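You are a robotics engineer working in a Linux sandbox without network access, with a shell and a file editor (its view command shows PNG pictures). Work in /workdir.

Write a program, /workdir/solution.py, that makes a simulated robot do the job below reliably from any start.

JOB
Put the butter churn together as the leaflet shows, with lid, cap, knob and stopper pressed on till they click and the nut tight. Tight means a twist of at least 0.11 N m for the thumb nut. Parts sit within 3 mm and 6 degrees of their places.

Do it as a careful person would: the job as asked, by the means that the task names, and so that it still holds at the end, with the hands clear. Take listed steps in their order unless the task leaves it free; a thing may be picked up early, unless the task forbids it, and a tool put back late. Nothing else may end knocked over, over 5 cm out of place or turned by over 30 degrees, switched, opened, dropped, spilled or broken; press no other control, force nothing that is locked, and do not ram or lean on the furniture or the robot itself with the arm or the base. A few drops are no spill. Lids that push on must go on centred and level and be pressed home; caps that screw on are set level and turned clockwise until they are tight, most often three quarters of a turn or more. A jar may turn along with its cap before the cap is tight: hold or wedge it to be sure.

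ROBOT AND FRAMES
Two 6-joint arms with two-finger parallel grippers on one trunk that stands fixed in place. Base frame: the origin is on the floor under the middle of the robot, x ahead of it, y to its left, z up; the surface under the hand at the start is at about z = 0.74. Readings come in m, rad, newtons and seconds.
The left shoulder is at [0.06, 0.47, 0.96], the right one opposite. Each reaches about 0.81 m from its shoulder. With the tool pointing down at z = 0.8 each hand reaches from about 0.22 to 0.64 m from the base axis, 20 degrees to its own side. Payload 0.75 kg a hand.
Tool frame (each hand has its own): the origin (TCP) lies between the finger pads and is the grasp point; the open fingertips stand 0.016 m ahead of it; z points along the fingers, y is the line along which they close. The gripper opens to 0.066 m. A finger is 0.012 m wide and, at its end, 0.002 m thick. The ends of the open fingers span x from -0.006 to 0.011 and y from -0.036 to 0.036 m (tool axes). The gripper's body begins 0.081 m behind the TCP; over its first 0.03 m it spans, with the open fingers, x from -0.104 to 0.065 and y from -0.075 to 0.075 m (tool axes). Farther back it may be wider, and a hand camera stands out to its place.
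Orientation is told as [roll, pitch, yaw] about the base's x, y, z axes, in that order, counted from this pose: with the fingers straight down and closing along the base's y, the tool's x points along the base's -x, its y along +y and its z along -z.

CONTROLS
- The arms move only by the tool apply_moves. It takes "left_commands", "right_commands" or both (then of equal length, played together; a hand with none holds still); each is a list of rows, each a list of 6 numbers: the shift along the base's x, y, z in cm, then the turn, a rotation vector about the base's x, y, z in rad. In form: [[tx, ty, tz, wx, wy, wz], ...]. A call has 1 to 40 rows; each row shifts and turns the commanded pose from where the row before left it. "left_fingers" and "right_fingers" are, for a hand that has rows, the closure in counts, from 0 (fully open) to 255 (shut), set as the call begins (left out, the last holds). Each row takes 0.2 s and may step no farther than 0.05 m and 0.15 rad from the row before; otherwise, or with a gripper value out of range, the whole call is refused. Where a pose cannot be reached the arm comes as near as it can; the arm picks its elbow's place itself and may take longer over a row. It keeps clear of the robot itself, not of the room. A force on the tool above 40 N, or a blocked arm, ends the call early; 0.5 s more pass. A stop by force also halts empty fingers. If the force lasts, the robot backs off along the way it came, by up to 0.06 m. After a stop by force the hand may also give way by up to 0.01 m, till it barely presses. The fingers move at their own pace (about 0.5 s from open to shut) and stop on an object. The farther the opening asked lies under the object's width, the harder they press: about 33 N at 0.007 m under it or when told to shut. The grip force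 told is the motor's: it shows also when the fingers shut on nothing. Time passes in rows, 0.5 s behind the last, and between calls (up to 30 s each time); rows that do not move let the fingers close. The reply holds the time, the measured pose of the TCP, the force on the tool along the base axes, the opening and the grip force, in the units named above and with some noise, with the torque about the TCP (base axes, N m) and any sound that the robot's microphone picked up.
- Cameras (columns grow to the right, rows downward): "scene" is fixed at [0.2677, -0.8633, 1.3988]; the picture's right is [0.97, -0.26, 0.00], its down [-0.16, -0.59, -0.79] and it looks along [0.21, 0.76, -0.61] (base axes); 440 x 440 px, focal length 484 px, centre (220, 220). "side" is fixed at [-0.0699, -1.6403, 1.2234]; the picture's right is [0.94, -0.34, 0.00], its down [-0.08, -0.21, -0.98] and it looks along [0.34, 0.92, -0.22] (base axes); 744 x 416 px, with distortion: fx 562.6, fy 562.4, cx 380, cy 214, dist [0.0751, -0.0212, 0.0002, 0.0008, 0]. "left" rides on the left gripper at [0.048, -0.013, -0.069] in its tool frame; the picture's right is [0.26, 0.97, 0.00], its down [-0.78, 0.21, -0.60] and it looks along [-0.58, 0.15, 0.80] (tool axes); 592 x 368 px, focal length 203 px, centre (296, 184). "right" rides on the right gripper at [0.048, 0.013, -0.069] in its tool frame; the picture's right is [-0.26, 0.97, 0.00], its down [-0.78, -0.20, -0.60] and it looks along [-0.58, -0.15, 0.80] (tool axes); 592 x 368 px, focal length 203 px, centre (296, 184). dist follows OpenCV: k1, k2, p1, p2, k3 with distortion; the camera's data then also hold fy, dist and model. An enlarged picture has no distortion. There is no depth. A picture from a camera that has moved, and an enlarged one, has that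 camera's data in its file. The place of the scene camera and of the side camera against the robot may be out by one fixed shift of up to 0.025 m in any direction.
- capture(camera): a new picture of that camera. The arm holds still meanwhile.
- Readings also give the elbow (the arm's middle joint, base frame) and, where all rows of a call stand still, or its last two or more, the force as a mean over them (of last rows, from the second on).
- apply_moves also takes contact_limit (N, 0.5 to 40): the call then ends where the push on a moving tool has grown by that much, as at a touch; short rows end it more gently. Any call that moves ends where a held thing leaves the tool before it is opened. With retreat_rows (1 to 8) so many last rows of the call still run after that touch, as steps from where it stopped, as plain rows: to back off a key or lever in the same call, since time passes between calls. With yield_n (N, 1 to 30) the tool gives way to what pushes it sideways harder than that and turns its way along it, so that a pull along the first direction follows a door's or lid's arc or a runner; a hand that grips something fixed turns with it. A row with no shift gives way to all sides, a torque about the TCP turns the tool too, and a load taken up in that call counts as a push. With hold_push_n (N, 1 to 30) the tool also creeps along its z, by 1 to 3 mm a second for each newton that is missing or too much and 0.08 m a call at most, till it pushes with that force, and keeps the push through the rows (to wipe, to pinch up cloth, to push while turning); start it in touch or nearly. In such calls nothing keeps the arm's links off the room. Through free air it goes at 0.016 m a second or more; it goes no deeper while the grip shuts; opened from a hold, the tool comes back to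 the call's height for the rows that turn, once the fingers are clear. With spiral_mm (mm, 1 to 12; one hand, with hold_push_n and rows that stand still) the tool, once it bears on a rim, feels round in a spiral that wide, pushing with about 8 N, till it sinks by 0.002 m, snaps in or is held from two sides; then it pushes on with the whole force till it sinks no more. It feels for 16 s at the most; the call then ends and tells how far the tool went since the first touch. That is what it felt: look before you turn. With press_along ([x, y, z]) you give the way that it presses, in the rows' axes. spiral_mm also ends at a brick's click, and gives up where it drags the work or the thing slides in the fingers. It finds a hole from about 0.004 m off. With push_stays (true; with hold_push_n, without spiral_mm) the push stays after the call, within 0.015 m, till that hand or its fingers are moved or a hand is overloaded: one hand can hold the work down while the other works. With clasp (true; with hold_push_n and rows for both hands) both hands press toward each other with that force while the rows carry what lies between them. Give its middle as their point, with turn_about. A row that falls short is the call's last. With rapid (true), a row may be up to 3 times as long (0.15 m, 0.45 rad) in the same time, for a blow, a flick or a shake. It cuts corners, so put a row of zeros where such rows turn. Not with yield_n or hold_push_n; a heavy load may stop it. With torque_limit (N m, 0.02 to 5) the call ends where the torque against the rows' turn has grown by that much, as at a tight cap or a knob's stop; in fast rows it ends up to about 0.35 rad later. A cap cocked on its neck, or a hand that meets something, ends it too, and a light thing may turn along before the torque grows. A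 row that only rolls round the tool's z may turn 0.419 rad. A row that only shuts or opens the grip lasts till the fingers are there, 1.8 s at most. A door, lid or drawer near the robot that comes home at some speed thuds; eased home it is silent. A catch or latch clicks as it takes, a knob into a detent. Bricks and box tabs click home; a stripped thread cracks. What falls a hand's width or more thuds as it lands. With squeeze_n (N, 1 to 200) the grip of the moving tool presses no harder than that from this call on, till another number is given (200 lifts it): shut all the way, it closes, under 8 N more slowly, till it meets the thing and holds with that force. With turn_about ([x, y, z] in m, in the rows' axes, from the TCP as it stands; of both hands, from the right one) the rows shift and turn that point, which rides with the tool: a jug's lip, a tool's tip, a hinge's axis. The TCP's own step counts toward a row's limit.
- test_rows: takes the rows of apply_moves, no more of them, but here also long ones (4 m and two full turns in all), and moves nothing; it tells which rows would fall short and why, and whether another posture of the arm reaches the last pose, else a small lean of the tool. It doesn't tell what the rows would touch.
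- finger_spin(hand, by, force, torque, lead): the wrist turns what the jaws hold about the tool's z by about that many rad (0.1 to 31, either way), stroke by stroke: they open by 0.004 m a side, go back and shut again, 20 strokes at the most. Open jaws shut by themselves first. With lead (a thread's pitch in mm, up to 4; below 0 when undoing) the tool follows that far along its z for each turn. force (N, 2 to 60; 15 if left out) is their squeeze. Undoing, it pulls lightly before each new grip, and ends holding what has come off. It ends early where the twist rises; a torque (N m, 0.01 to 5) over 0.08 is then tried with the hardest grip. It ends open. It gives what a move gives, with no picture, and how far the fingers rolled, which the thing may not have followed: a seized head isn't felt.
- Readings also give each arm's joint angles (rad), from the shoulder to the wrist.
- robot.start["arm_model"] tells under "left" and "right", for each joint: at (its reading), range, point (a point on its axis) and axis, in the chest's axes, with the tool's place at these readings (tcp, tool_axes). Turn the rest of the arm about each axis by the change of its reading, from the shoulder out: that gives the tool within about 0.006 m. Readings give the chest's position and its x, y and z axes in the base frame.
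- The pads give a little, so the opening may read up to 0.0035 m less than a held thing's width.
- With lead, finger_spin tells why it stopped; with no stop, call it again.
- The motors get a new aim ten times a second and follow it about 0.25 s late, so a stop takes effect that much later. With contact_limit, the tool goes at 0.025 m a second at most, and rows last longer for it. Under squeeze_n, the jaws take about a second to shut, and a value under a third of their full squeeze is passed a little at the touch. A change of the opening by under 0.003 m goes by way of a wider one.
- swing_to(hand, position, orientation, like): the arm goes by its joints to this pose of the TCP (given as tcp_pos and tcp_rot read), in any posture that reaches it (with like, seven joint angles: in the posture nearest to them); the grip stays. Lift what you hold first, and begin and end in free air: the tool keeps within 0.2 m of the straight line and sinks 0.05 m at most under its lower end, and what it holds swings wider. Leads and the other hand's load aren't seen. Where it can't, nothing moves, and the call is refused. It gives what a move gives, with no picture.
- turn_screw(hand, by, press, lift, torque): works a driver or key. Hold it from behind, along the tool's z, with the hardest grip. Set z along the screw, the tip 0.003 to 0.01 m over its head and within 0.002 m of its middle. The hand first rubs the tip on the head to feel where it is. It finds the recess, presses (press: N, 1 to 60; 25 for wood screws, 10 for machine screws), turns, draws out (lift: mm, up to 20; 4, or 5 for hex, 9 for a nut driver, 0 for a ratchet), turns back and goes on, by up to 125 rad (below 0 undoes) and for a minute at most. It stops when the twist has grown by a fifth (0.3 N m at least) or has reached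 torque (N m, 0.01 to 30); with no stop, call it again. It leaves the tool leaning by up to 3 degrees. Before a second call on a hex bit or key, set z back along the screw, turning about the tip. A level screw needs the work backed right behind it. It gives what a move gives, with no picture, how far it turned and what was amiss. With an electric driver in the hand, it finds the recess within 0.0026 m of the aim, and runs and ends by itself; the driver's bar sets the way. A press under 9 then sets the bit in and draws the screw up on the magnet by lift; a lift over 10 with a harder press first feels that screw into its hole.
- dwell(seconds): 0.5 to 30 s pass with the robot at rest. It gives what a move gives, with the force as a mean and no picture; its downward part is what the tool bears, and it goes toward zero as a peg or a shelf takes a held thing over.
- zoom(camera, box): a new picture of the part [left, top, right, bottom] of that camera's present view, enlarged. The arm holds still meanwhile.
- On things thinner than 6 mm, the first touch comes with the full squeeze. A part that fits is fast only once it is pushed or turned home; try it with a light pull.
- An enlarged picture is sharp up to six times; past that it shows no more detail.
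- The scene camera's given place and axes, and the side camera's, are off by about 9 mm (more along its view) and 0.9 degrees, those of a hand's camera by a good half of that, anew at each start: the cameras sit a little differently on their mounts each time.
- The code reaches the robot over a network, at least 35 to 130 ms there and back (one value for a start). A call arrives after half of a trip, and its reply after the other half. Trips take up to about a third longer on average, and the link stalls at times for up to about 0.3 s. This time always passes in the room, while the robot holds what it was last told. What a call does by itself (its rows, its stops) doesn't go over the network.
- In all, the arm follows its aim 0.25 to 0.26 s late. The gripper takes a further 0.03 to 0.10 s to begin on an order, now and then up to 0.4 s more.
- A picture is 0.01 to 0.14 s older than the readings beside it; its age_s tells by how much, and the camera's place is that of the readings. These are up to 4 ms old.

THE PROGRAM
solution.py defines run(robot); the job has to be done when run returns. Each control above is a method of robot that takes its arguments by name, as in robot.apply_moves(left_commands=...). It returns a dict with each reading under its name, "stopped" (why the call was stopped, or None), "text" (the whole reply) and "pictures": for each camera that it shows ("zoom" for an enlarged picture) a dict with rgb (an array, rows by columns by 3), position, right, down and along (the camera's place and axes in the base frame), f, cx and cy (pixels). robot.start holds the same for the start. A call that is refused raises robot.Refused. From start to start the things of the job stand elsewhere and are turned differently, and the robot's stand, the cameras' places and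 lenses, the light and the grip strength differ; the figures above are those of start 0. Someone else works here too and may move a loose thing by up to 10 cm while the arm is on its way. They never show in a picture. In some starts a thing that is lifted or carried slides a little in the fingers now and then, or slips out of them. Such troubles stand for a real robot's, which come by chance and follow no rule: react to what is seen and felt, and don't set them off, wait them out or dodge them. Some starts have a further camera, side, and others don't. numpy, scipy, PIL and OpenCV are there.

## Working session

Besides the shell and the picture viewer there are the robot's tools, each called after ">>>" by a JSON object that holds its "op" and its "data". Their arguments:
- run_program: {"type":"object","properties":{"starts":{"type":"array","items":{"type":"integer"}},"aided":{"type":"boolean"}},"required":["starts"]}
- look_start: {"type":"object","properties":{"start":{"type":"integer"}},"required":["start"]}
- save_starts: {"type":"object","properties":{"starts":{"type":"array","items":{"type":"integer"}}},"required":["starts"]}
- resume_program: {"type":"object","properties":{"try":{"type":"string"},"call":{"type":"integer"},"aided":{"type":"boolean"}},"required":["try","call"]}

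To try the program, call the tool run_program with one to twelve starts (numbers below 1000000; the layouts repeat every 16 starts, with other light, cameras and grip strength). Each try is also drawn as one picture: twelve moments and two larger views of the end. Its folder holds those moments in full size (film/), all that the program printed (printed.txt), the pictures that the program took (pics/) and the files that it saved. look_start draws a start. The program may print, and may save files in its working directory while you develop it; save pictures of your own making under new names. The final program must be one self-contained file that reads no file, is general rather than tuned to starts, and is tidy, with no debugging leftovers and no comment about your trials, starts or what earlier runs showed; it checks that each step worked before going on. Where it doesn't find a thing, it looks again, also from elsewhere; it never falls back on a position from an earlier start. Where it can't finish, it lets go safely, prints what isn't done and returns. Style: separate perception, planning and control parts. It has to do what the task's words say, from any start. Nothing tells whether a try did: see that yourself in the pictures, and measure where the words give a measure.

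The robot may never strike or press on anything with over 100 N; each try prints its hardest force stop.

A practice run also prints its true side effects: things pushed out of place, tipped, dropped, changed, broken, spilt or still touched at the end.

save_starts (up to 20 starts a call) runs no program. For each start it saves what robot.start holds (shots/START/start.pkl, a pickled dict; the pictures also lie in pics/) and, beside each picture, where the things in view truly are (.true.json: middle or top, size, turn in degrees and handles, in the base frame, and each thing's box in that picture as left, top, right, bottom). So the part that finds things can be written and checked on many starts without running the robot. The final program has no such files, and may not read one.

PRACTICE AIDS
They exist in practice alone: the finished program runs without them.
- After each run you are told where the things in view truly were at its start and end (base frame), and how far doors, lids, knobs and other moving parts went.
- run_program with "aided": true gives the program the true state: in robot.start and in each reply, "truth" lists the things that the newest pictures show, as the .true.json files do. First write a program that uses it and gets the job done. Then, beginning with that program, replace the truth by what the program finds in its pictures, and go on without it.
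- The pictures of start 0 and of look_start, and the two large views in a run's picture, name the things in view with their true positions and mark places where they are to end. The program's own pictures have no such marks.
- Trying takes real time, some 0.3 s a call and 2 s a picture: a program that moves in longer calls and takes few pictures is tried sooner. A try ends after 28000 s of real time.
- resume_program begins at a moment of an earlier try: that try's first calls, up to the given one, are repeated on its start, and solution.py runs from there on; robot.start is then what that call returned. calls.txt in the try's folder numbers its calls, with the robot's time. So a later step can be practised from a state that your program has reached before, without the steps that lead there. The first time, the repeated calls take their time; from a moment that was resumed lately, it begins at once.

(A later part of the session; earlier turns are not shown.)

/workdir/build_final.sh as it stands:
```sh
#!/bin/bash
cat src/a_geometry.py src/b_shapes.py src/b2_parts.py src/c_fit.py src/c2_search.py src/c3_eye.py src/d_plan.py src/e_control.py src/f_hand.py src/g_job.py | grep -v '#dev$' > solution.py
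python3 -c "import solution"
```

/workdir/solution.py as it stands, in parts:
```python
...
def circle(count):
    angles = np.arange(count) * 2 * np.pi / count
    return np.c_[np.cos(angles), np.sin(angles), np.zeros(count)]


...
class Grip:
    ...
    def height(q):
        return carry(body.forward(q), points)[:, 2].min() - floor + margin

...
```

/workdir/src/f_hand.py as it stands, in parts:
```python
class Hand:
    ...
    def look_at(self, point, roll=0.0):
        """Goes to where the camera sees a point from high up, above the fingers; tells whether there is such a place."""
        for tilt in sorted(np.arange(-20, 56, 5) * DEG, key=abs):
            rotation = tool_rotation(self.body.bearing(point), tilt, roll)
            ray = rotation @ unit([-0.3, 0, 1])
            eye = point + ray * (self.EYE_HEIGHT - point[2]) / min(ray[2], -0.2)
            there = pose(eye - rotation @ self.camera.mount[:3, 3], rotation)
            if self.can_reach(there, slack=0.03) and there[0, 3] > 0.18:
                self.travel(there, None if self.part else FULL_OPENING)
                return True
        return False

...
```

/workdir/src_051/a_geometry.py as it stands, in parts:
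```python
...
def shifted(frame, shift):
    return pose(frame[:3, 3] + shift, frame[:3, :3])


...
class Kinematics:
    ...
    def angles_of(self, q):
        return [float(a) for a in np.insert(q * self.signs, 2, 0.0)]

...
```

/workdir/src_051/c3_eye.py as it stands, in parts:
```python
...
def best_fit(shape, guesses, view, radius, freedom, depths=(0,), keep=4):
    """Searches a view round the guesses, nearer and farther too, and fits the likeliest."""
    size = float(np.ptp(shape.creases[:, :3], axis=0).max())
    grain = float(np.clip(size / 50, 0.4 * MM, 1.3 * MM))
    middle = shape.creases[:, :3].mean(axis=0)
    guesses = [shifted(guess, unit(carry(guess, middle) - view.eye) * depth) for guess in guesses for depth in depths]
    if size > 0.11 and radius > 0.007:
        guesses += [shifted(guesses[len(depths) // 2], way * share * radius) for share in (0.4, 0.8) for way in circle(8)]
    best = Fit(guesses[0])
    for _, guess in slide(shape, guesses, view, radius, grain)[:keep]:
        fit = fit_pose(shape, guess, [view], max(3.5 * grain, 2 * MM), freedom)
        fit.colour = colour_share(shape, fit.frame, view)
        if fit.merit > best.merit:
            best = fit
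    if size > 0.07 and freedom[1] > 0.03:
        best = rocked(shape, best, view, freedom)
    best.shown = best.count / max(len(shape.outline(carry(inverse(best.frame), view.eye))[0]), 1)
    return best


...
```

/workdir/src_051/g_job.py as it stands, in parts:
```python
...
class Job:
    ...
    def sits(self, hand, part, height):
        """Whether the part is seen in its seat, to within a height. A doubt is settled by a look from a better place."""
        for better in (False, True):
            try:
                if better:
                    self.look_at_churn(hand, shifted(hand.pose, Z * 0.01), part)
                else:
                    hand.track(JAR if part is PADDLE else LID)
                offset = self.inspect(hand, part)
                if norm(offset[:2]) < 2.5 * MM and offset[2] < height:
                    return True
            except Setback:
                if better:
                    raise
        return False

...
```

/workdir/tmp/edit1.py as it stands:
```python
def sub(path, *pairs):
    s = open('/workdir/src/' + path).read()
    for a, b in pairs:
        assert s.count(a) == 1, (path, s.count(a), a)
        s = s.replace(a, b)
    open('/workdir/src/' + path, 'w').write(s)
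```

```bash
cd /workdir; ./build_final.sh; wc -l solution.py; awk 'length>120 {print FILENAME": "FNR": "length}' solution.py; cat src/a_geometry.py; sed -n 60,162p src/c_fit.py; python3 -m pyflakes solution.py 2>&1 | head
```

```text
2622 solution.py
solution.py: 901: 122
solution.py: 1653: 121
solution.py: 2291: 121
"""Puts the butter churn together with two arms, guided by the hand cameras.

The file has five parts: geometry, models of the things, perception, planning
and control; the job at the end strings them together. Poses are 4 x 4
matrices, lengths are metres unless a name or comment says millimetres.
"""
import contextlib
import copy
import itertools
from functools import partial

import cv2
import numpy as np
from scipy import ndimage, signal
from scipy.spatial import ConvexHull, cKDTree
from scipy.spatial.transform import Rotation

# =============================================================================
# Geometry
# =============================================================================

MM = 1e-3
DEG = np.pi / 180
X, Y, Z = np.eye(3)
TOOL_DOWN = np.diag([-1.0, 1.0, -1.0])
ALL_ROUND = np.arange(0, 360, 15) * DEG
NO_BURDEN = (0.0, np.zeros(3))


def unit(v):
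    v = np.asarray(v, float)
    return v / np.maximum(np.linalg.norm(v, axis=-1, keepdims=True), 1e-12)


def norm(v):
    return float(np.linalg.norm(v))


def turn(vector):
    return cv2.Rodrigues(np.asarray(vector, float))[0]


def turn_vector(matrix):
    return Rotation.from_matrix(matrix).as_rotvec()


def turn_onto(a, b):
    """The smallest rotation that takes direction a to direction b."""
    axis = np.cross(unit(a), unit(b))
    if norm(axis) < 1e-9 and np.dot(a, b) < 0:
        axis = np.cross(a, [0.3, 0.5, 0.8])
    return turn(unit(axis) * angle_between(a, b))


def angle_between(a, b):
    return float(np.arccos(np.clip(unit(a) @ unit(b), -1, 1)))


def wrap(angle, period=2 * np.pi):
    return (angle + period / 2) % period - period / 2


def heading(v):
    return float(np.arctan2(v[1], v[0]))


def pose(position=(0, 0, 0), rotation=None):
    result = np.eye(4)
    result[:3, 3] = position
    if rotation is not None:
        result[:3, :3] = rotation
    return result


def spun(angle, position=(0, 0, 0)):
    return pose(position, turn(Z * angle))


def inverse(frame):
    return pose(-frame[:3, :3].T @ frame[:3, 3], frame[:3, :3].T)


def carry(frame, points):
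    return np.asarray(points, float) @ frame[:3, :3].T + frame[:3, 3]


def shifted(frame, shift):
    return pose(frame[:3, 3] + shift, frame[:3, :3])


def turned_about(frame, rotation, pivot):
    return pose(pivot + rotation @ (frame[:3, 3] - pivot), rotation @ frame[:3, :3])


def between(a, b, share):
    step = turn_vector(b[:3, :3] @ a[:3, :3].T)
    return pose(a[:3, 3] + share * (b[:3, 3] - a[:3, 3]), turn(share * step) @ a[:3, :3])


def gap(a, b):
    """Distance and angle between two poses."""
    return norm(a[:3, 3] - b[:3, 3]), norm(turn_vector(a[:3, :3] @ b[:3, :3].T))


def tool_rotation(bearing, tilt=0.0, roll=0.0):
    """Fingers down, leaning out along the bearing by tilt, rolled about themselves."""
    return turn(Z * bearing) @ turn(-Y * tilt) @ TOOL_DOWN @ turn(Z * roll)


class Kinematics:
    """One arm: waist, shoulder, elbow and a three-joint wrist, with the same signs on both sides."""

    USED = [0, 1, 3, 4, 5, 6]
    MARGINS = np.array([0.1, 0.03, 0.1, 0.1, 0.1, 0.1])
    WRIST_TO_TOOL = np.array([[0, 0, 1.0], [0, 1, 0], [-1, 0, 0]])

    def __init__(self, start, hand):
        model = start["arm_model"][hand]
        point, axis = (np.array(model[key])[self.USED] for key in ("point", "axis"))
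        at = np.array(model["at"])[self.USED]
        self.shoulder = np.array(start["chest position"]) + point[1]
        self.upper = norm(point[2] - point[1])
        self.fore = norm(point[4] - point[2])
        self.hand = norm(np.array(model["tcp"]) - point[4])
        mirror = np.sign(axis[0, 2])
        self.signs = np.array([mirror, 1, 1, mirror, 1, mirror])
        self.crook = np.arccos((point[2] - point[1])[2] / self.upper) - at[1]
        self.limits = np.sort(np.array(model["range"])[self.USED] * self.signs[:, None], axis=1)

    def joints_of(self, angles):
        return np.array(angles)[self.USED] * self.signs

    def angles_of(self, q):
        return [float(a) for a in np.insert(q * self.signs, 2, 0.0)]

    def bearing(self, point):
        return heading(point - self.shoulder)

    def reach(self, point):
        return norm((point - self.shoulder)[:2])

    def slack(self, tool):
        """How much farther the wrist could go from the shoulder."""
        return self.upper + self.fore - norm(tool[:3, 3] - tool[:3, 2] * self.hand - self.shoulder)

    def chain(self, q):
        """Axis and place of each joint, and the tool's pose."""
        waist = turn(Z * q[0])
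        elbow = self.shoulder + waist @ turn(Y * (q[1] + self.crook)) @ Z * self.upper
        fore = waist @ turn(Y * (q[1] + q[2] - np.pi / 2))
        wrist = elbow + fore[:, 0] * self.fore
        rolled = fore @ turn(X * q[3])
        bent = rolled @ turn(Y * q[4])
        tool = pose(wrist + bent[:, 0] * self.hand, bent @ turn(X * q[5]) @ self.WRIST_TO_TOOL)
        axes = np.array([Z, waist[:, 1], waist[:, 1], fore[:, 0], rolled[:, 1], bent[:, 0]])
        return axes, np.array([self.shoulder, self.shoulder, elbow, wrist, wrist, wrist]), tool

    def forward(self, q):
        return self.chain(q)[2]

    def jacobian(self, q):
        axes, places, tool = self.chain(q)
        return np.hstack([np.cross(axes, tool[:3, 3] - places), axes]).T

    def torques(self, q, burden):
        """What gravity puts on each joint; the burden is a weight (N) at a point in the tool's frame."""
        axes, places, tool = self.chain(q)
        weights = ((1.9, places[2], 2), (9.0, places[3], 3), (4.3, carry(tool, [-0.02, 0, -0.133]), 6),
                   (burden[0], carry(tool, burden[1]), 6))
        return sum(weight * np.sum(np.cross(point - places, -Z) * axes, axis=1) * (np.arange(6) < joints)
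                   for weight, point, joints in weights)

    def posture(self, tool):
        """Joint angles for a tool pose, or for the nearest to it that the arm's length allows."""
        wrist = tool[:3, 3] - tool[:3, 2] * self.hand - self.shoulder
        a, b, waist = self.upper, self.fore, heading(wrist)
        span = min(max(norm(wrist), 0.12), a + b - 1e-6)
        shoulder = (np.arccos(wrist[2] / norm(wrist)) - self.crook
                    - np.arccos((a * a + span * span - b * b) / (2 * a * span)))
        elbow = np.pi + self.crook - np.arccos((a * a + b * b - span * span) / (2 * a * b))
        m = (turn(Z * waist) @ turn(Y * (shoulder + elbow - np.pi / 2))).T @ tool[:3, :3] @ self.WRIST_TO_TOOL.T
        return np.array([waist, shoulder, elbow, np.arctan2(m[1, 0], -m[2, 0]),
                         np.arccos(np.clip(m[0, 0], -1, 1)), np.arctan2(m[0, 1], m[0, 2])])

    def solve(self, tool, slack=0.0):
        """Joint angles for a tool pose, or None where the arm keeps less than slack in hand."""
        if not slack + 1e-5 < self.slack(tool) < self.upper + self.fore - 0.12:
            return None
        q = self.posture(tool)
        if slack and (np.any(q < self.limits[:, 0] + self.MARGINS) or np.any(q > self.limits[:, 1] - self.MARGINS)
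                      or q[4] < 0.2 or abs(q[3]) > 1.7):
            return None
        return q


        """Offsets and strengths of the strongest colour steps across each edge point."""
        image = self.blurred(round(max(0.6, 0.55 * pace), 1))
        offsets = np.arange(-reach - 2, reach + 3) * pace
        across = pixels[:, None] + offsets[None, :, None] * normals[:, None]
        aside = (normals[:, ::-1] * [1, -1])[:, None] * max(pace, 1.2)
        lines = [cv2.remap(image, (across + k * aside).astype(np.float32), None, cv2.INTER_LINEAR,
                           borderMode=cv2.BORDER_REPLICATE) for k in (-1, 0, 1)]
        mean = sum(lines) / 3
        slope = np.sqrt(np.mean((mean[:, 2:] - mean[:, :-2]) ** 2, axis=2))
        sideways = np.sqrt(np.mean((lines[2] - lines[0])[:, 2:-2] ** 2, axis=2)) * pace / max(pace, 1.2)
        left, middle, right = slope[:, :-2], slope[:, 1:-1], slope[:, 2:]
        peak = (middle > left) & (middle >= right) & (middle > 1.3 * sideways)
        faint = max(0.02, 2.5 * np.median(slope.min(axis=1) + np.quantile(slope, 0.3, axis=1)))
        strength = np.where(peak, middle ** 2 / (middle ** 2 + (1.5 * faint) ** 2), 0)
        place = offsets[2:-2] + pace * 0.5 * (left - right) / np.minimum(left - 2 * middle + right, -1e-6) * peak
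        best = np.argsort(-middle * peak, axis=1)[:, :most]
        return np.take_along_axis(place, best, 1), np.take_along_axis(strength, best, 1)


def camera_pose(picture):
    axes = Rotation.from_matrix(np.array([picture["right"], picture["down"], picture["along"]]).T)
    return pose(picture["position"], axes.as_matrix())


class Fit:
    """A fitted pose, the share of the edges that were found, and the pose's uncertainty."""

    def __init__(self, frame, score=0.0, count=0, spread_of_pose=None):
        self.frame, self.score, self.count, self.covariance = frame, score, count, spread_of_pose
        self.colour, self.shown, self.hand = 0.5, 1.0, None

    @property
    def merit(self):
        return self.score * (0.5 + 0.5 * self.colour) * min(1.0, self.count / 40)

    def doubt(self, point=(0, 0, 0)):
        """Standard deviation of a point of the thing, in its worst direction."""
        if self.covariance is None:
            return np.inf
        rates = np.hstack([np.eye(3), np.cross(np.eye(3), np.asarray(point, float)).T])
        return float(np.sqrt(np.linalg.eigvalsh(rates @ self.covariance @ rates.T)[-1]))


def fit_pose(shape, guess, views, search=2 * MM, freedom=(20 * MM, 0.3, 0.3), anchor=None):
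    """Moves a shape from a guess until its edges lie on the pictures' edges.

    freedom says how far the place, the lean and the spin may differ from the anchor's.
    A thing that changes between the views has a list of shapes.
    """
    shapes = shape if isinstance(shape, list) else [shape] * len(views)
    frame, anchor = guess.copy(), guess if anchor is None else anchor
    stiffness = np.diag(1 / np.repeat(freedom, (3, 2, 1)) ** 2)
    finest = min(1 / view.scale(frame[:3, 3]) for view in views)
    widths = [search]
    while widths[-1] > 3.5 * finest:
        widths.append(widths[-1] * 0.55)
    for width in widths + [widths[-1]]:
        matches = []
        for view, shown in zip(views, shapes):
            points, pixels, normals = view.edges(shown, frame)
            scales = view.scale(carry(frame, points))
            near = scales > 1.45 * scales.min(initial=np.inf)
            for group in (near, ~near):
                if group.sum() >= 8:
                    scale = scales[group].mean()
                    offsets, strengths = view.steps(pixels[group], normals[group], max(0.8, width * scale / 7))
                    found = np.sum(pixels[group] * normals[group], axis=1)[:, None] + offsets
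                    matches.append((view, points[group], normals[group], found, strengths,
                                    max(0.7, width * scale / 4), scale))
        if not matches:
            return Fit(guess)
        linear = [(*edge_misses(view, frame, points, normals, found), strengths, sigma)
                  for view, points, normals, found, strengths, sigma, _ in matches]
        homeward = np.r_[frame[:3, :3].T @ (anchor[:3, 3] - frame[:3, 3]),
                         turn_vector(frame[:3, :3].T @ anchor[:3, :3])]
        step = np.zeros(6)
        for ease in (1.6, 1.2, 1.0, 0.8):
            normal, pull = stiffness.copy(), stiffness @ homeward
            for misses, rates, strengths, sigma in linear:
                likely = strengths * np.exp(-0.5 * ((misses - (rates @ step)[:, None]) / (sigma * ease)) ** 2)
                weights = likely / (likely.sum(axis=1, keepdims=True) + 0.15) / (sigma * ease) ** 2
                normal += rates.T @ (rates * weights.sum(axis=1)[:, None])
                pull += rates.T @ np.sum(weights * misses, axis=1)
            step = np.linalg.solve(normal, pull)
        frame = frame @ pose(step[:3], turn(step[3:]))
    hits = []
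    for view, points, normals, found, strengths, _, scale in matches:
        misses, _ = edge_misses(view, frame, points, normals, found)
        hits.append(np.max(strengths * np.exp(-0.5 * (misses / max(0.9, 0.18 * MM * scale)) ** 2), axis=1))
    hits = np.concatenate(hits)
    return Fit(frame, float(hits.mean()), len(hits), np.linalg.inv(normal))


def edge_misses(view, frame, points, normals, found):
    """Pixels from each edge point to its candidates, and how they change with the pose."""
    seen = inverse(view.camera) @ frame
    local = carry(seen, points)
    flat = local[:, :2] / local[:, 2:]
    misses = found - np.sum((view.centre + view.f * flat) * normals, axis=1)[:, None]
    gradient = view.f / local[:, 2:] * np.c_[normals, -np.sum(normals * flat, axis=1)] @ seen[:3, :3]
    return misses, np.hstack([gradient, np.cross(points, gradient)])
python3.13: No module named pyflakes
```

```bash
cd /workdir; cat > tmp/unused.py <<'E'
import ast,re,sys,collections
src=open('/workdir/solution.py').read(); t=ast.parse(src)
uses=collections.Counter()
for n in ast.walk(t):
    if isinstance(n,ast.Name) and isinstance(n.ctx,ast.Load): uses[n.id]+=1
    if isinstance(n,ast.Attribute) and isinstance(n.ctx,ast.Load): uses[n.attr]+=1
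for n in ast.walk(t):
    if isinstance(n,(ast.FunctionDef,ast.ClassDef)) and not uses[n.name] and not n.name.startswith('__'): print('unused def',n.name)
    if isinstance(n,ast.Name) and isinstance(n.ctx,ast.Store) and not uses[n.id] and n.id!='_': print('unused name',n.id,n.lineno)
    if isinstance(n,ast.Attribute) and isinstance(n.ctx,ast.Store) and not uses[n.attr]: print('unused attr',n.attr,n.lineno)
    if isinstance(n,(ast.Import,ast.ImportFrom)):
        for a in n.names:
            if not uses[(a.asname or a.name).split('.')[0]]: print('unused import',a.name)
    if isinstance(n,ast.FunctionDef):
        loads={m.id for m in ast.walk(n) if isinstance(m,ast.Name) and isinstance(m.ctx,ast.Load)}
        for a in n.args.args:
            if a.arg not in loads and a.arg!='self': print('unused arg',n.name,a.arg)
        for m in ast.walk(n):
            if isinstance(m,ast.Name) and isinstance(m.ctx,ast.Store) and m.id not in loads and m.id!='_': print('unused local',n.name,m.id)
import builtins
defined={n.name for n in ast.walk(t) if isinstance(n,(ast.FunctionDef,ast.ClassDef))}|{n.id for n in ast.walk(t) if isinstance(n,ast.Name) and isinstance(n.ctx,ast.Store)}|{n.arg for n in ast.walk(t) if isinstance(n,ast.arg)}|{(a.asname or a.name).split('.')[0] for n in ast.walk(t) if isinstance(n,(ast.Import,ast.ImportFrom)) for a in n.names}|{n.name for n in ast.walk(t) if isinstance(n,ast.ExceptHandler)}|set(dir(builtins))
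for n in ast.walk(t):
    if isinstance(n,ast.Name) and n.id not in defined: print('undefined',n.id,n.lineno)
E
python3 tmp/unused.py
```

```text
unused def run
unused def angles_of
```

```bash
cd /workdir; sed -n '901p;1653p;2291p' solution.py; cd tmp; cat > e63.py <<'E'
from edit1 import sub
sub('a_geometry.py',
('''    def angles_of(self, q):
        return [float(a) for a in np.insert(q * self.signs, 2, 0.0)]

''',''),
('''The file has five parts: geometry, models of the things, perception, planning
and control; the job at the end strings them together. Poses are 4 x 4
matrices, lengths are metres unless a name or comment says millimetres.
''','''The file has five parts: geometry, models of the things, perception, planning
and control; the job at the end strings them together. Poses are 4 x 4
matrices, lengths are metres unless a name or comment says millimetres.

Each part of the churn is found by fitting a model of its edges to the hand
cameras' pictures, measured again in the fingers, steered onto its seat by
sight and checked there. Clicks are listened for, and the nut's twist is read
from the wrist.
'''))
sub('c3_eye.py',
('''        guesses += [shifted(guesses[len(depths) // 2], way * share * radius) for share in (0.4, 0.8) for way in circle(8)]
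''','''        guesses += [shifted(guesses[len(depths) // 2], way * share * radius)
                    for share in (0.4, 0.8) for way in circle(8)]
'''))
sub('f_hand.py',
('"""Goes to where the camera sees a point from high up, above the fingers; tells whether there is such a place."""',
 '"""Goes to where the camera sees a point from high up; tells whether there is such a place."""'))
sub('g_job.py',
('"""Whether the part is seen in its seat, to within a height. A doubt is settled by a look from a better place."""',
 '"""Whether the part is seen in its seat, to within a height; in doubt, from a better place too."""'))
E
python3 e63.py; cd ..; ./build_final.sh; awk 'length>120 {print FILENAME": "FNR": "length}' solution.py; python3 tmp/unused.py; grep -n 'print(\|open(\|#dev\|log(' solution.py | grep -v 'np.log'; rm -rf src_052; cp -r src src_052; cp solution.py final_052.py
```

```text
        guesses += [shifted(guesses[len(depths) // 2], way * share * radius) for share in (0.4, 0.8) for way in circle(8)]
        """Goes to where the camera sees a point from high up, above the fingers; tells whether there is such a place."""
        """Whether the part is seen in its seat, to within a height. A doubt is settled by a look from a better place."""
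unused def run
2174:                print("while drawing back:", setback)
2351:            print(f"after the {newest.name} a click is missing, though all parts have been pressed hard")
2621:        print("stopped:", setback)
2625:    print("not done: " + ", ".join(missing) if missing else "the churn is put together")
```

>>> {"op": "run_program", "data": {"starts": [101,102,103,104,106,108,110,111,112,113,114,115]}}

```text
start 101: the program ran to its end; ended at 1005 s after 557 calls; force stops 0; side effects: none; picture: runs/052_start101/film.png
truly, at the start (base frame, m): churn jar middle [0.4, -0.065, 0.805], turned 91.0 degrees; churn paddle middle [0.506, 0.089, 0.814], turned 30.0 degrees; small gear middle [0.643, -0.385, 0.753], turned 85.0 degrees; crank wheel middle [0.435, -0.434, 0.771], turned -58.0 degrees; churn lid middle [0.516, 0.373, 0.777], turned -101.0 degrees; shaft cap middle [0.441, -0.338, 0.754], turned 63.0 degrees; thumb nut middle [0.642, -0.492, 0.754], turned -78.0 degrees; crank knob middle [0.6, -0.003, 0.756], turned 149.0 degrees; filler stopper middle [0.695, -0.327, 0.759], turned -175.0 degrees; parts board middle [0.567, 0.295, 0.753], turned -90.0 degrees; parts board middle [0.559, -0.371, 0.744], turned -86.0 degrees
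truly, at the end (base frame, m): churn jar middle [0.269, -0.004, 0.805], turned 105.0 degrees; churn paddle middle [0.269, -0.004, 0.822], turned 3.0 degrees; small gear middle [0.269, -0.003, 0.883], turned 93.0 degrees; crank wheel middle [0.243, -0.016, 0.901], turned -36.0 degrees; churn lid middle [0.269, -0.004, 0.891], turned -175.0 degrees; shaft cap middle [0.269, -0.004, 0.895], turned 113.0 degrees; thumb nut middle [0.231, -0.007, 0.915], turned 64.0 degrees; crank knob middle [0.272, -0.037, 0.923], turned -39.0 degrees; filler stopper middle [0.303, -0.001, 0.889], turned 70.0 degrees; parts board middle [0.559, -0.371, 0.744], turned -86.0 degrees; parts board middle [0.567, 0.295, 0.753], turned -90.0 degrees
the churn is put together

start 102: the program ran to its end; ended at 1016 s after 551 calls; force stops 0; side effects: none; picture: runs/052_start102/film.png
truly, at the start (base frame, m): churn jar middle [0.572, -0.01, 0.805], turned -92.0 degrees; churn paddle middle [0.587, 0.163, 0.822], turned -116.0 degrees; small gear middle [0.462, 0.017, 0.745], turned 86.0 degrees; crank wheel middle [0.537, -0.386, 0.771], turned -161.0 degrees; churn lid middle [0.512, 0.284, 0.777], turned 75.0 degrees; shaft cap middle [0.368, -0.457, 0.746], turned -175.0 degrees; thumb nut middle [0.541, -0.165, 0.754], turned 0.0 degrees; crank knob middle [0.504, -0.128, 0.756], turned 160.0 degrees; filler stopper middle [0.622, -0.417, 0.759], turned -58.0 degrees; parts board middle [0.56, 0.298, 0.753], turned -90.0 degrees; parts board middle [0.572, -0.287, 0.744], turned -90.0 degrees
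truly, at the end (base frame, m): churn jar middle [0.271, -0.007, 0.805], turned -77.0 degrees; churn paddle middle [0.271, -0.007, 0.822], turned -149.0 degrees; small gear middle [0.271, -0.007, 0.883], turned 121.0 degrees; crank wheel middle [0.243, -0.021, 0.902], turned -51.0 degrees; churn lid middle [0.271, -0.007, 0.892], turned -177.0 degrees; shaft cap middle [0.271, -0.007, 0.895], turned -100.0 degrees; thumb nut middle [0.233, -0.009, 0.916], turned 124.0 degrees; crank knob middle [0.265, -0.049, 0.924], turned -171.0 degrees; filler stopper middle [0.305, -0.006, 0.89], turned 65.0 degrees; parts board middle [0.56, 0.298, 0.753], turned -90.0 degrees; parts board middle [0.572, -0.287, 0.744], turned -90.0 degrees; checked cloth middle [0.387, -0.795, 0.754]
the churn is put together

start 103: the program ran to its end; ended at 1171 s after 671 calls; force stops 0; side effects: none; picture: runs/052_start103/film.png
truly, at the start (base frame, m): churn jar middle [0.607, 0.099, 0.805], turned 126.0 degrees; churn paddle middle [0.53, 0.265, 0.822], turned -121.0 degrees; small gear middle [0.545, -0.136, 0.753], turned 2.0 degrees; crank wheel middle [0.646, -0.333, 0.771], turned 23.0 degrees; churn lid middle [0.653, 0.424, 0.777], turned -90.0 degrees; shaft cap middle [0.385, -0.019, 0.746], turned 31.0 degrees; thumb nut middle [0.532, -0.304, 0.754], turned 154.0 degrees; crank knob middle [0.435, -0.094, 0.764], turned -74.0 degrees; filler stopper middle [0.572, -0.385, 0.752], turned -3.0 degrees; parts board middle [0.536, -0.225, 0.744], turned -78.0 degrees; parts board middle [0.572, 0.373, 0.753], turned -90.0 degrees
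truly, at the end (base frame, m): churn jar middle [0.273, 0.009, 0.805], turned 87.0 degrees; churn paddle middle [0.272, 0.009, 0.822], turned -163.0 degrees; small gear middle [0.273, 0.009, 0.883], turned 16.0 degrees; crank wheel middle [0.246, -0.005, 0.902], turned -42.0 degrees; churn lid middle [0.273, 0.008, 0.892], turned -176.0 degrees; shaft cap middle [0.273, 0.009, 0.895], turned 39.0 degrees; thumb nut middle [0.235, 0.006, 0.916], turned -79.0 degrees; crank knob middle [0.273, -0.028, 0.924], turned 49.0 degrees; filler stopper middle [0.307, 0.011, 0.89], turned -42.0 degrees; checked cloth middle [0.387, -0.745, 0.754]; parts board middle [0.572, 0.373, 0.753], turned -90.0 degrees
the churn is put together

start 104: the program ran to its end; ended at 1166 s after 634 calls; force stops 0; side effects: none; picture: runs/052_start104/film.png
truly, at the start (base frame, m): churn jar middle [0.428, 0.103, 0.805], turned -63.0 degrees; churn paddle middle [0.57, 0.241, 0.822], turned -3.0 degrees; small gear middle [0.557, -0.203, 0.753], turned 137.0 degrees; crank wheel middle [0.746, -0.209, 0.766], turned 42.0 degrees; churn lid middle [0.601, 0.377, 0.777], turned 110.0 degrees; shaft cap middle [0.532, -0.272, 0.754], turned -166.0 degrees; thumb nut middle [0.451, -0.297, 0.754], turned 45.0 degrees; crank knob middle [0.563, 0.079, 0.756], turned -148.0 degrees; filler stopper middle [0.59, -0.355, 0.759], turned 17.0 degrees; parts board middle [0.566, 0.355, 0.753], turned -89.0 degrees; parts board middle [0.572, -0.237, 0.744], turned -90.0 degrees
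truly, at the end (base frame, m): churn jar middle [0.266, -0.009, 0.805], turned -92.0 degrees; churn paddle middle [0.266, -0.009, 0.822], turned -70.0 degrees; small gear middle [0.266, -0.008, 0.883], turned 110.0 degrees; crank wheel middle [0.237, 0.0, 0.901], turned 54.0 degrees; churn lid middle [0.266, -0.009, 0.891], turned -175.0 degrees; shaft cap middle [0.266, -0.009, 0.895], turned -132.0 degrees; thumb nut middle [0.228, -0.012, 0.915], turned 114.0 degrees; crank knob middle [0.258, 0.029, 0.923], turned -13.0 degrees; filler stopper middle [0.3, -0.006, 0.889], turned 7.0 degrees; checked cloth middle [0.387, -0.745, 0.754]; parts board middle [0.566, 0.355, 0.753], turned -89.0 degrees
the churn is put together

start 106: the program ran to its end; ended at 1176 s after 634 calls; force stops 0; side effects: none; picture: runs/052_start106/film.png
truly, at the start (base frame, m): churn jar middle [0.5, 0.012, 0.805], turned -163.0 degrees; churn paddle middle [0.663, -0.073, 0.814], turned 122.0 degrees; small gear middle [0.611, -0.354, 0.753], turned -53.0 degrees; crank wheel middle [0.451, -0.476, 0.771], turned 164.0 degrees; churn lid middle [0.496, 0.22, 0.777], turned 105.0 degrees; shaft cap middle [0.732, -0.41, 0.754], turned -107.0 degrees; thumb nut middle [0.578, -0.217, 0.754], turned 12.0 degrees; crank knob middle [0.518, -0.222, 0.764], turned 87.0 degrees; filler stopper middle [0.552, -0.408, 0.759], turned 166.0 degrees; parts board middle [0.609, -0.363, 0.744], turned -94.0 degrees
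truly, at the end (base frame, m): churn jar middle [0.271, -0.008, 0.805], turned -177.0 degrees; churn paddle middle [0.271, -0.008, 0.822], turned -101.0 degrees; small gear middle [0.271, -0.008, 0.883], turned -11.0 degrees; crank wheel middle [0.24, -0.024, 0.902], turned -61.0 degrees; churn lid middle [0.271, -0.009, 0.892], turned -178.0 degrees; shaft cap middle [0.271, -0.008, 0.895], turned 165.0 degrees; thumb nut middle [0.233, -0.01, 0.916], turned 172.0 degrees; crank knob middle [0.258, -0.055, 0.924], turned 131.0 degrees; filler stopper middle [0.305, -0.007, 0.89], turned -177.0 degrees; parts board middle [0.609, -0.363, 0.744], turned -94.0 degrees
the churn is put together

start 108: the program ran to its end; ended at 1133 s after 631 calls; force stops 0; side effects: none; picture: runs/052_start108/film.png
truly, at the start (base frame, m): churn jar middle [0.504, 0.036, 0.805], turned -143.0 degrees; churn paddle middle [0.586, 0.393, 0.822], turned 170.0 degrees; small gear middle [0.463, -0.389, 0.753], turned -38.0 degrees; crank wheel middle [0.567, -0.54, 0.765], turned -55.0 degrees; churn lid middle [0.442, 0.372, 0.777], turned 112.0 degrees; shaft cap middle [0.635, -0.129, 0.746], turned 125.0 degrees; thumb nut middle [0.682, -0.42, 0.754], turned -143.0 degrees; crank knob middle [0.447, -0.099, 0.756], turned 84.0 degrees; filler stopper middle [0.601, -0.329, 0.759], turned -166.0 degrees; parts board middle [0.553, -0.361, 0.744], turned -86.0 degrees
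truly, at the end (base frame, m): churn jar middle [0.273, 0.004, 0.805], turned -157.0 degrees; churn paddle middle [0.273, 0.004, 0.822], turned 105.0 degrees; small gear middle [0.273, 0.005, 0.883], turned 15.0 degrees; crank wheel middle [0.246, -0.008, 0.902], turned -43.0 degrees; churn lid middle [0.273, 0.005, 0.892], turned -176.0 degrees; shaft cap middle [0.273, 0.004, 0.895], turned -3.0 degrees; thumb nut middle [0.235, 0.002, 0.916], turned -145.0 degrees; crank knob middle [0.272, -0.033, 0.924], turned 116.0 degrees; filler stopper middle [0.307, 0.007, 0.89], turned -133.0 degrees; parts board middle [0.553, -0.361, 0.744], turned -86.0 degrees; parts board middle [0.543, 0.299, 0.753], turned -96.0 degrees
the churn is put together

start 110: the program ran to its end; ended at 1103 s after 601 calls; force stops 0; side effects: none; picture: runs/052_start110/film.png
truly, at the start (base frame, m): churn jar middle [0.587, 0.033, 0.805], turned -116.0 degrees; churn paddle middle [0.436, 0.137, 0.814], turned 115.0 degrees; small gear middle [0.466, -0.046, 0.745], turned -100.0 degrees; crank wheel middle [0.508, -0.397, 0.769], turned 3.0 degrees; churn lid middle [0.414, 0.425, 0.777], turned -89.0 degrees; shaft cap middle [0.639, -0.147, 0.754], turned 75.0 degrees; thumb nut middle [0.513, -0.152, 0.754], turned 10.0 degrees; crank knob middle [0.595, -0.105, 0.764], turned 34.0 degrees; filler stopper middle [0.621, -0.314, 0.759], turned -110.0 degrees; parts board middle [0.572, -0.237, 0.744], turned -90.0 degrees
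truly, at the end (base frame, m): churn jar middle [0.265, -0.001, 0.805], turned -155.0 degrees; churn paddle middle [0.265, -0.001, 0.822], turned 92.0 degrees; small gear middle [0.265, -0.001, 0.883], turned -178.0 degrees; crank wheel middle [0.239, -0.012, 0.902], turned -38.0 degrees; churn lid middle [0.265, -0.001, 0.892], turned -177.0 degrees; shaft cap middle [0.265, -0.001, 0.895], turned -102.0 degrees; thumb nut middle [0.227, -0.003, 0.916], turned 122.0 degrees; crank knob middle [0.267, -0.034, 0.924], turned -137.0 degrees; filler stopper middle [0.299, 0.001, 0.89], turned -76.0 degrees; parts board middle [0.545, 0.395, 0.753], turned -87.0 degrees; checked cloth middle [0.387, -0.745, 0.754]
the churn is put together

start 111: the program ran to its end; ended at 1028 s after 579 calls; force stops 0; side effects: none; picture: runs/052_start111/film.png
truly, at the start (base frame, m): churn jar middle [0.622, 0.053, 0.805], turned -4.0 degrees; churn paddle middle [0.486, 0.102, 0.814], turned -89.0 degrees; small gear middle [0.415, -0.082, 0.751], turned -159.0 degrees; crank wheel middle [0.589, -0.339, 0.771], turned 152.0 degrees; churn lid middle [0.541, 0.465, 0.777], turned -119.0 degrees; shaft cap middle [0.471, -0.218, 0.754], turned -38.0 degrees; thumb nut middle [0.498, -0.375, 0.754], turned 17.0 degrees; crank knob middle [0.599, -0.165, 0.764], turned 171.0 degrees; filler stopper middle [0.416, -0.38, 0.759], turned 54.0 degrees; parts board middle [0.554, -0.24, 0.744], turned -94.0 degrees
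truly, at the end (base frame, m): churn jar middle [0.282, 0.008, 0.805], turned -133.0 degrees; churn paddle middle [0.281, 0.008, 0.822], turned -103.0 degrees; small gear middle [0.282, 0.008, 0.883], turned -103.0 degrees; crank wheel middle [0.251, -0.007, 0.901], turned -61.0 degrees; churn lid middle [0.282, 0.008, 0.891], turned -178.0 degrees; shaft cap middle [0.281, 0.008, 0.895], turned -6.0 degrees; thumb nut middle [0.244, 0.007, 0.915], turned 126.0 degrees; crank knob middle [0.269, -0.038, 0.923], turned -159.0 degrees; filler stopper middle [0.316, 0.009, 0.889], turned 86.0 degrees; parts board middle [0.531, 0.419, 0.753], turned -71.0 degrees; checked cloth middle [0.387, -0.745, 0.754]
the churn is put together

start 112: the program ran to its end; ended at 1036 s after 608 calls; force stops 0; side effects: none; picture: runs/052_start112/film.png
truly, at the start (base frame, m): churn jar middle [0.438, -0.024, 0.805], turned 177.0 degrees; churn paddle middle [0.423, 0.212, 0.822], turned 142.0 degrees; small gear middle [0.576, -0.279, 0.753], turned -115.0 degrees; crank wheel middle [0.628, -0.395, 0.771], turned 19.0 degrees; churn lid middle [0.442, 0.406, 0.777], turned -101.0 degrees; shaft cap middle [0.461, -0.371, 0.754], turned 146.0 degrees; thumb nut middle [0.622, -0.189, 0.754], turned 154.0 degrees; crank knob middle [0.658, -0.096, 0.756], turned -125.0 degrees; filler stopper middle [0.559, -0.525, 0.751], turned -61.0 degrees; parts board middle [0.535, 0.319, 0.753], turned -84.0 degrees; parts board middle [0.572, -0.337, 0.744], turned -90.0 degrees
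truly, at the end (base frame, m): churn jar middle [0.269, -0.006, 0.805], turned -165.0 degrees; churn paddle middle [0.27, -0.006, 0.822], turned 106.0 degrees; small gear middle [0.27, -0.007, 0.883], turned -74.0 degrees; crank wheel middle [0.243, -0.02, 0.901], turned -41.0 degrees; churn lid middle [0.269, -0.006, 0.891], turned -175.0 degrees; shaft cap middle [0.27, -0.006, 0.895], turned -179.0 degrees; thumb nut middle [0.232, -0.01, 0.915], turned -171.0 degrees; crank knob middle [0.27, -0.043, 0.923], turned 100.0 degrees; filler stopper middle [0.303, -0.004, 0.889], turned 19.0 degrees; parts board middle [0.535, 0.319, 0.753], turned -84.0 degrees; parts board middle [0.572, -0.337, 0.744], turned -90.0 degrees
the churn is put together

start 113: the program ran to its end; ended at 1019 s after 583 calls; force stops 0; side effects: none; picture: runs/052_start113/film.png
truly, at the start (base frame, m): churn jar middle [0.62, -0.094, 0.805], turned -51.0 degrees; churn paddle middle [0.465, -0.033, 0.814], turned 102.0 degrees; small gear middle [0.471, -0.328, 0.753], turned 141.0 degrees; crank wheel middle [0.661, -0.487, 0.771], turned -104.0 degrees; churn lid middle [0.44, 0.326, 0.777], turned 58.0 degrees; shaft cap middle [0.607, -0.574, 0.754], turned 29.0 degrees; thumb nut middle [0.42, -0.29, 0.751], turned -47.0 degrees; crank knob middle [0.658, -0.207, 0.756], turned 104.0 degrees; filler stopper middle [0.642, -0.347, 0.759], turned 122.0 degrees; parts board middle [0.536, 0.21, 0.753], turned -92.0 degrees; parts board middle [0.555, -0.455, 0.744], turned -93.0 degrees
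truly, at the end (base frame, m): churn jar middle [0.27, -0.004, 0.805], turned -29.0 degrees; churn paddle middle [0.27, -0.004, 0.822], turned 125.0 degrees; small gear middle [0.27, -0.004, 0.883], turned 125.0 degrees; crank wheel middle [0.244, -0.016, 0.901], turned -36.0 degrees; churn lid middle [0.27, -0.004, 0.891], turned -175.0 degrees; shaft cap middle [0.27, -0.004, 0.895], turned 123.0 degrees; thumb nut middle [0.232, -0.007, 0.915], turned 2.0 degrees; crank knob middle [0.273, -0.037, 0.923], turned -51.0 degrees; filler stopper middle [0.304, -0.001, 0.889], turned 156.0 degrees; parts board middle [0.555, -0.455, 0.744], turned -93.0 degrees
the churn is put together

start 114: the program ran to its end; ended at 1078 s after 581 calls; force stops 0; side effects: none; picture: runs/052_start114/film.png
truly, at the start (base frame, m): churn jar middle [0.478, -0.152, 0.805], turned 96.0 degrees; churn paddle middle [0.625, -0.029, 0.814], turned 91.0 degrees; small gear middle [0.569, -0.163, 0.745], turned 171.0 degrees; crank wheel middle [0.631, -0.504, 0.771], turned -131.0 degrees; churn lid middle [0.492, 0.31, 0.777], turned 45.0 degrees; shaft cap middle [0.527, -0.529, 0.754], turned 119.0 degrees; thumb nut middle [0.484, -0.46, 0.754], turned -9.0 degrees; crank knob middle [0.788, -0.417, 0.756], turned -24.0 degrees; filler stopper middle [0.42, -0.397, 0.759], turned -57.0 degrees; parts board middle [0.534, 0.222, 0.753], turned -106.0 degrees; parts board middle [0.557, -0.481, 0.744], turned -84.0 degrees
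truly, at the end (base frame, m): churn jar middle [0.268, 0.003, 0.805], turned 137.0 degrees; churn paddle middle [0.268, 0.003, 0.822], turned -162.0 degrees; small gear middle [0.269, 0.003, 0.883], turned -162.0 degrees; crank wheel middle [0.241, -0.011, 0.902], turned -45.0 degrees; churn lid middle [0.268, 0.003, 0.892], turned -176.0 degrees; shaft cap middle [0.268, 0.003, 0.895], turned -147.0 degrees; thumb nut middle [0.23, 0.0, 0.916], turned 130.0 degrees; crank knob middle [0.266, -0.036, 0.924], turned -158.0 degrees; filler stopper middle [0.302, 0.005, 0.89], turned -22.0 degrees; parts board middle [0.557, -0.481, 0.744], turned -84.0 degrees; red tape gun middle [0.441, 0.777, 0.769], turned 10.0 degrees
the churn is put together

start 115: the program ran to its end; ended at 1186 s after 658 calls; force stops 0; side effects: none; picture: runs/052_start115/film.png
truly, at the start (base frame, m): churn jar middle [0.397, 0.076, 0.805], turned 124.0 degrees; churn paddle middle [0.642, 0.29, 0.822], turned 9.0 degrees; small gear middle [0.562, -0.292, 0.753], turned 34.0 degrees; crank wheel middle [0.711, -0.267, 0.771], turned -158.0 degrees; churn lid middle [0.463, 0.386, 0.777], turned -175.0 degrees; shaft cap middle [0.642, -0.16, 0.754], turned -116.0 degrees; thumb nut middle [0.565, -0.146, 0.754], turned -143.0 degrees; crank knob middle [0.641, 0.087, 0.756], turned 166.0 degrees; filler stopper middle [0.586, -0.361, 0.759], turned 24.0 degrees; parts board middle [0.539, 0.412, 0.753], turned -81.0 degrees; parts board middle [0.561, -0.229, 0.744], turned -93.0 degrees
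truly, at the end (base frame, m): churn jar middle [0.266, -0.008, 0.805], turned 115.0 degrees; churn paddle middle [0.266, -0.008, 0.822], turned -43.0 degrees; small gear middle [0.266, -0.008, 0.883], turned 47.0 degrees; crank wheel middle [0.237, 0.001, 0.901], turned 53.0 degrees; churn lid middle [0.266, -0.008, 0.891], turned -175.0 degrees; shaft cap middle [0.266, -0.008, 0.895], turned 69.0 degrees; thumb nut middle [0.228, -0.011, 0.915], turned -109.0 degrees; crank knob middle [0.258, 0.03, 0.923], turned -21.0 degrees; filler stopper middle [0.3, -0.005, 0.889], turned 28.0 degrees; parts board middle [0.539, 0.412, 0.753], turned -81.0 degrees; checked cloth middle [0.387, -0.745, 0.754]
the churn is put together
```

```bash
cd /workdir; ls runs/052_start103; cat runs/052_start103/printed.txt; head -3 runs/052_start103/calls.txt; grep -v 'zoom\|capture' runs/052_start103/calls.txt | awk '{$1="";$2="";print}' | sort | uniq -c | sort -rn | head
```

```text
calls.txt
film
film.png
pics
printed.txt
solution.py
the churn is put together
1 4.7 s apply_moves
2 9.7 s apply_moves
3 11.5 s apply_moves
    365   s apply_moves
```

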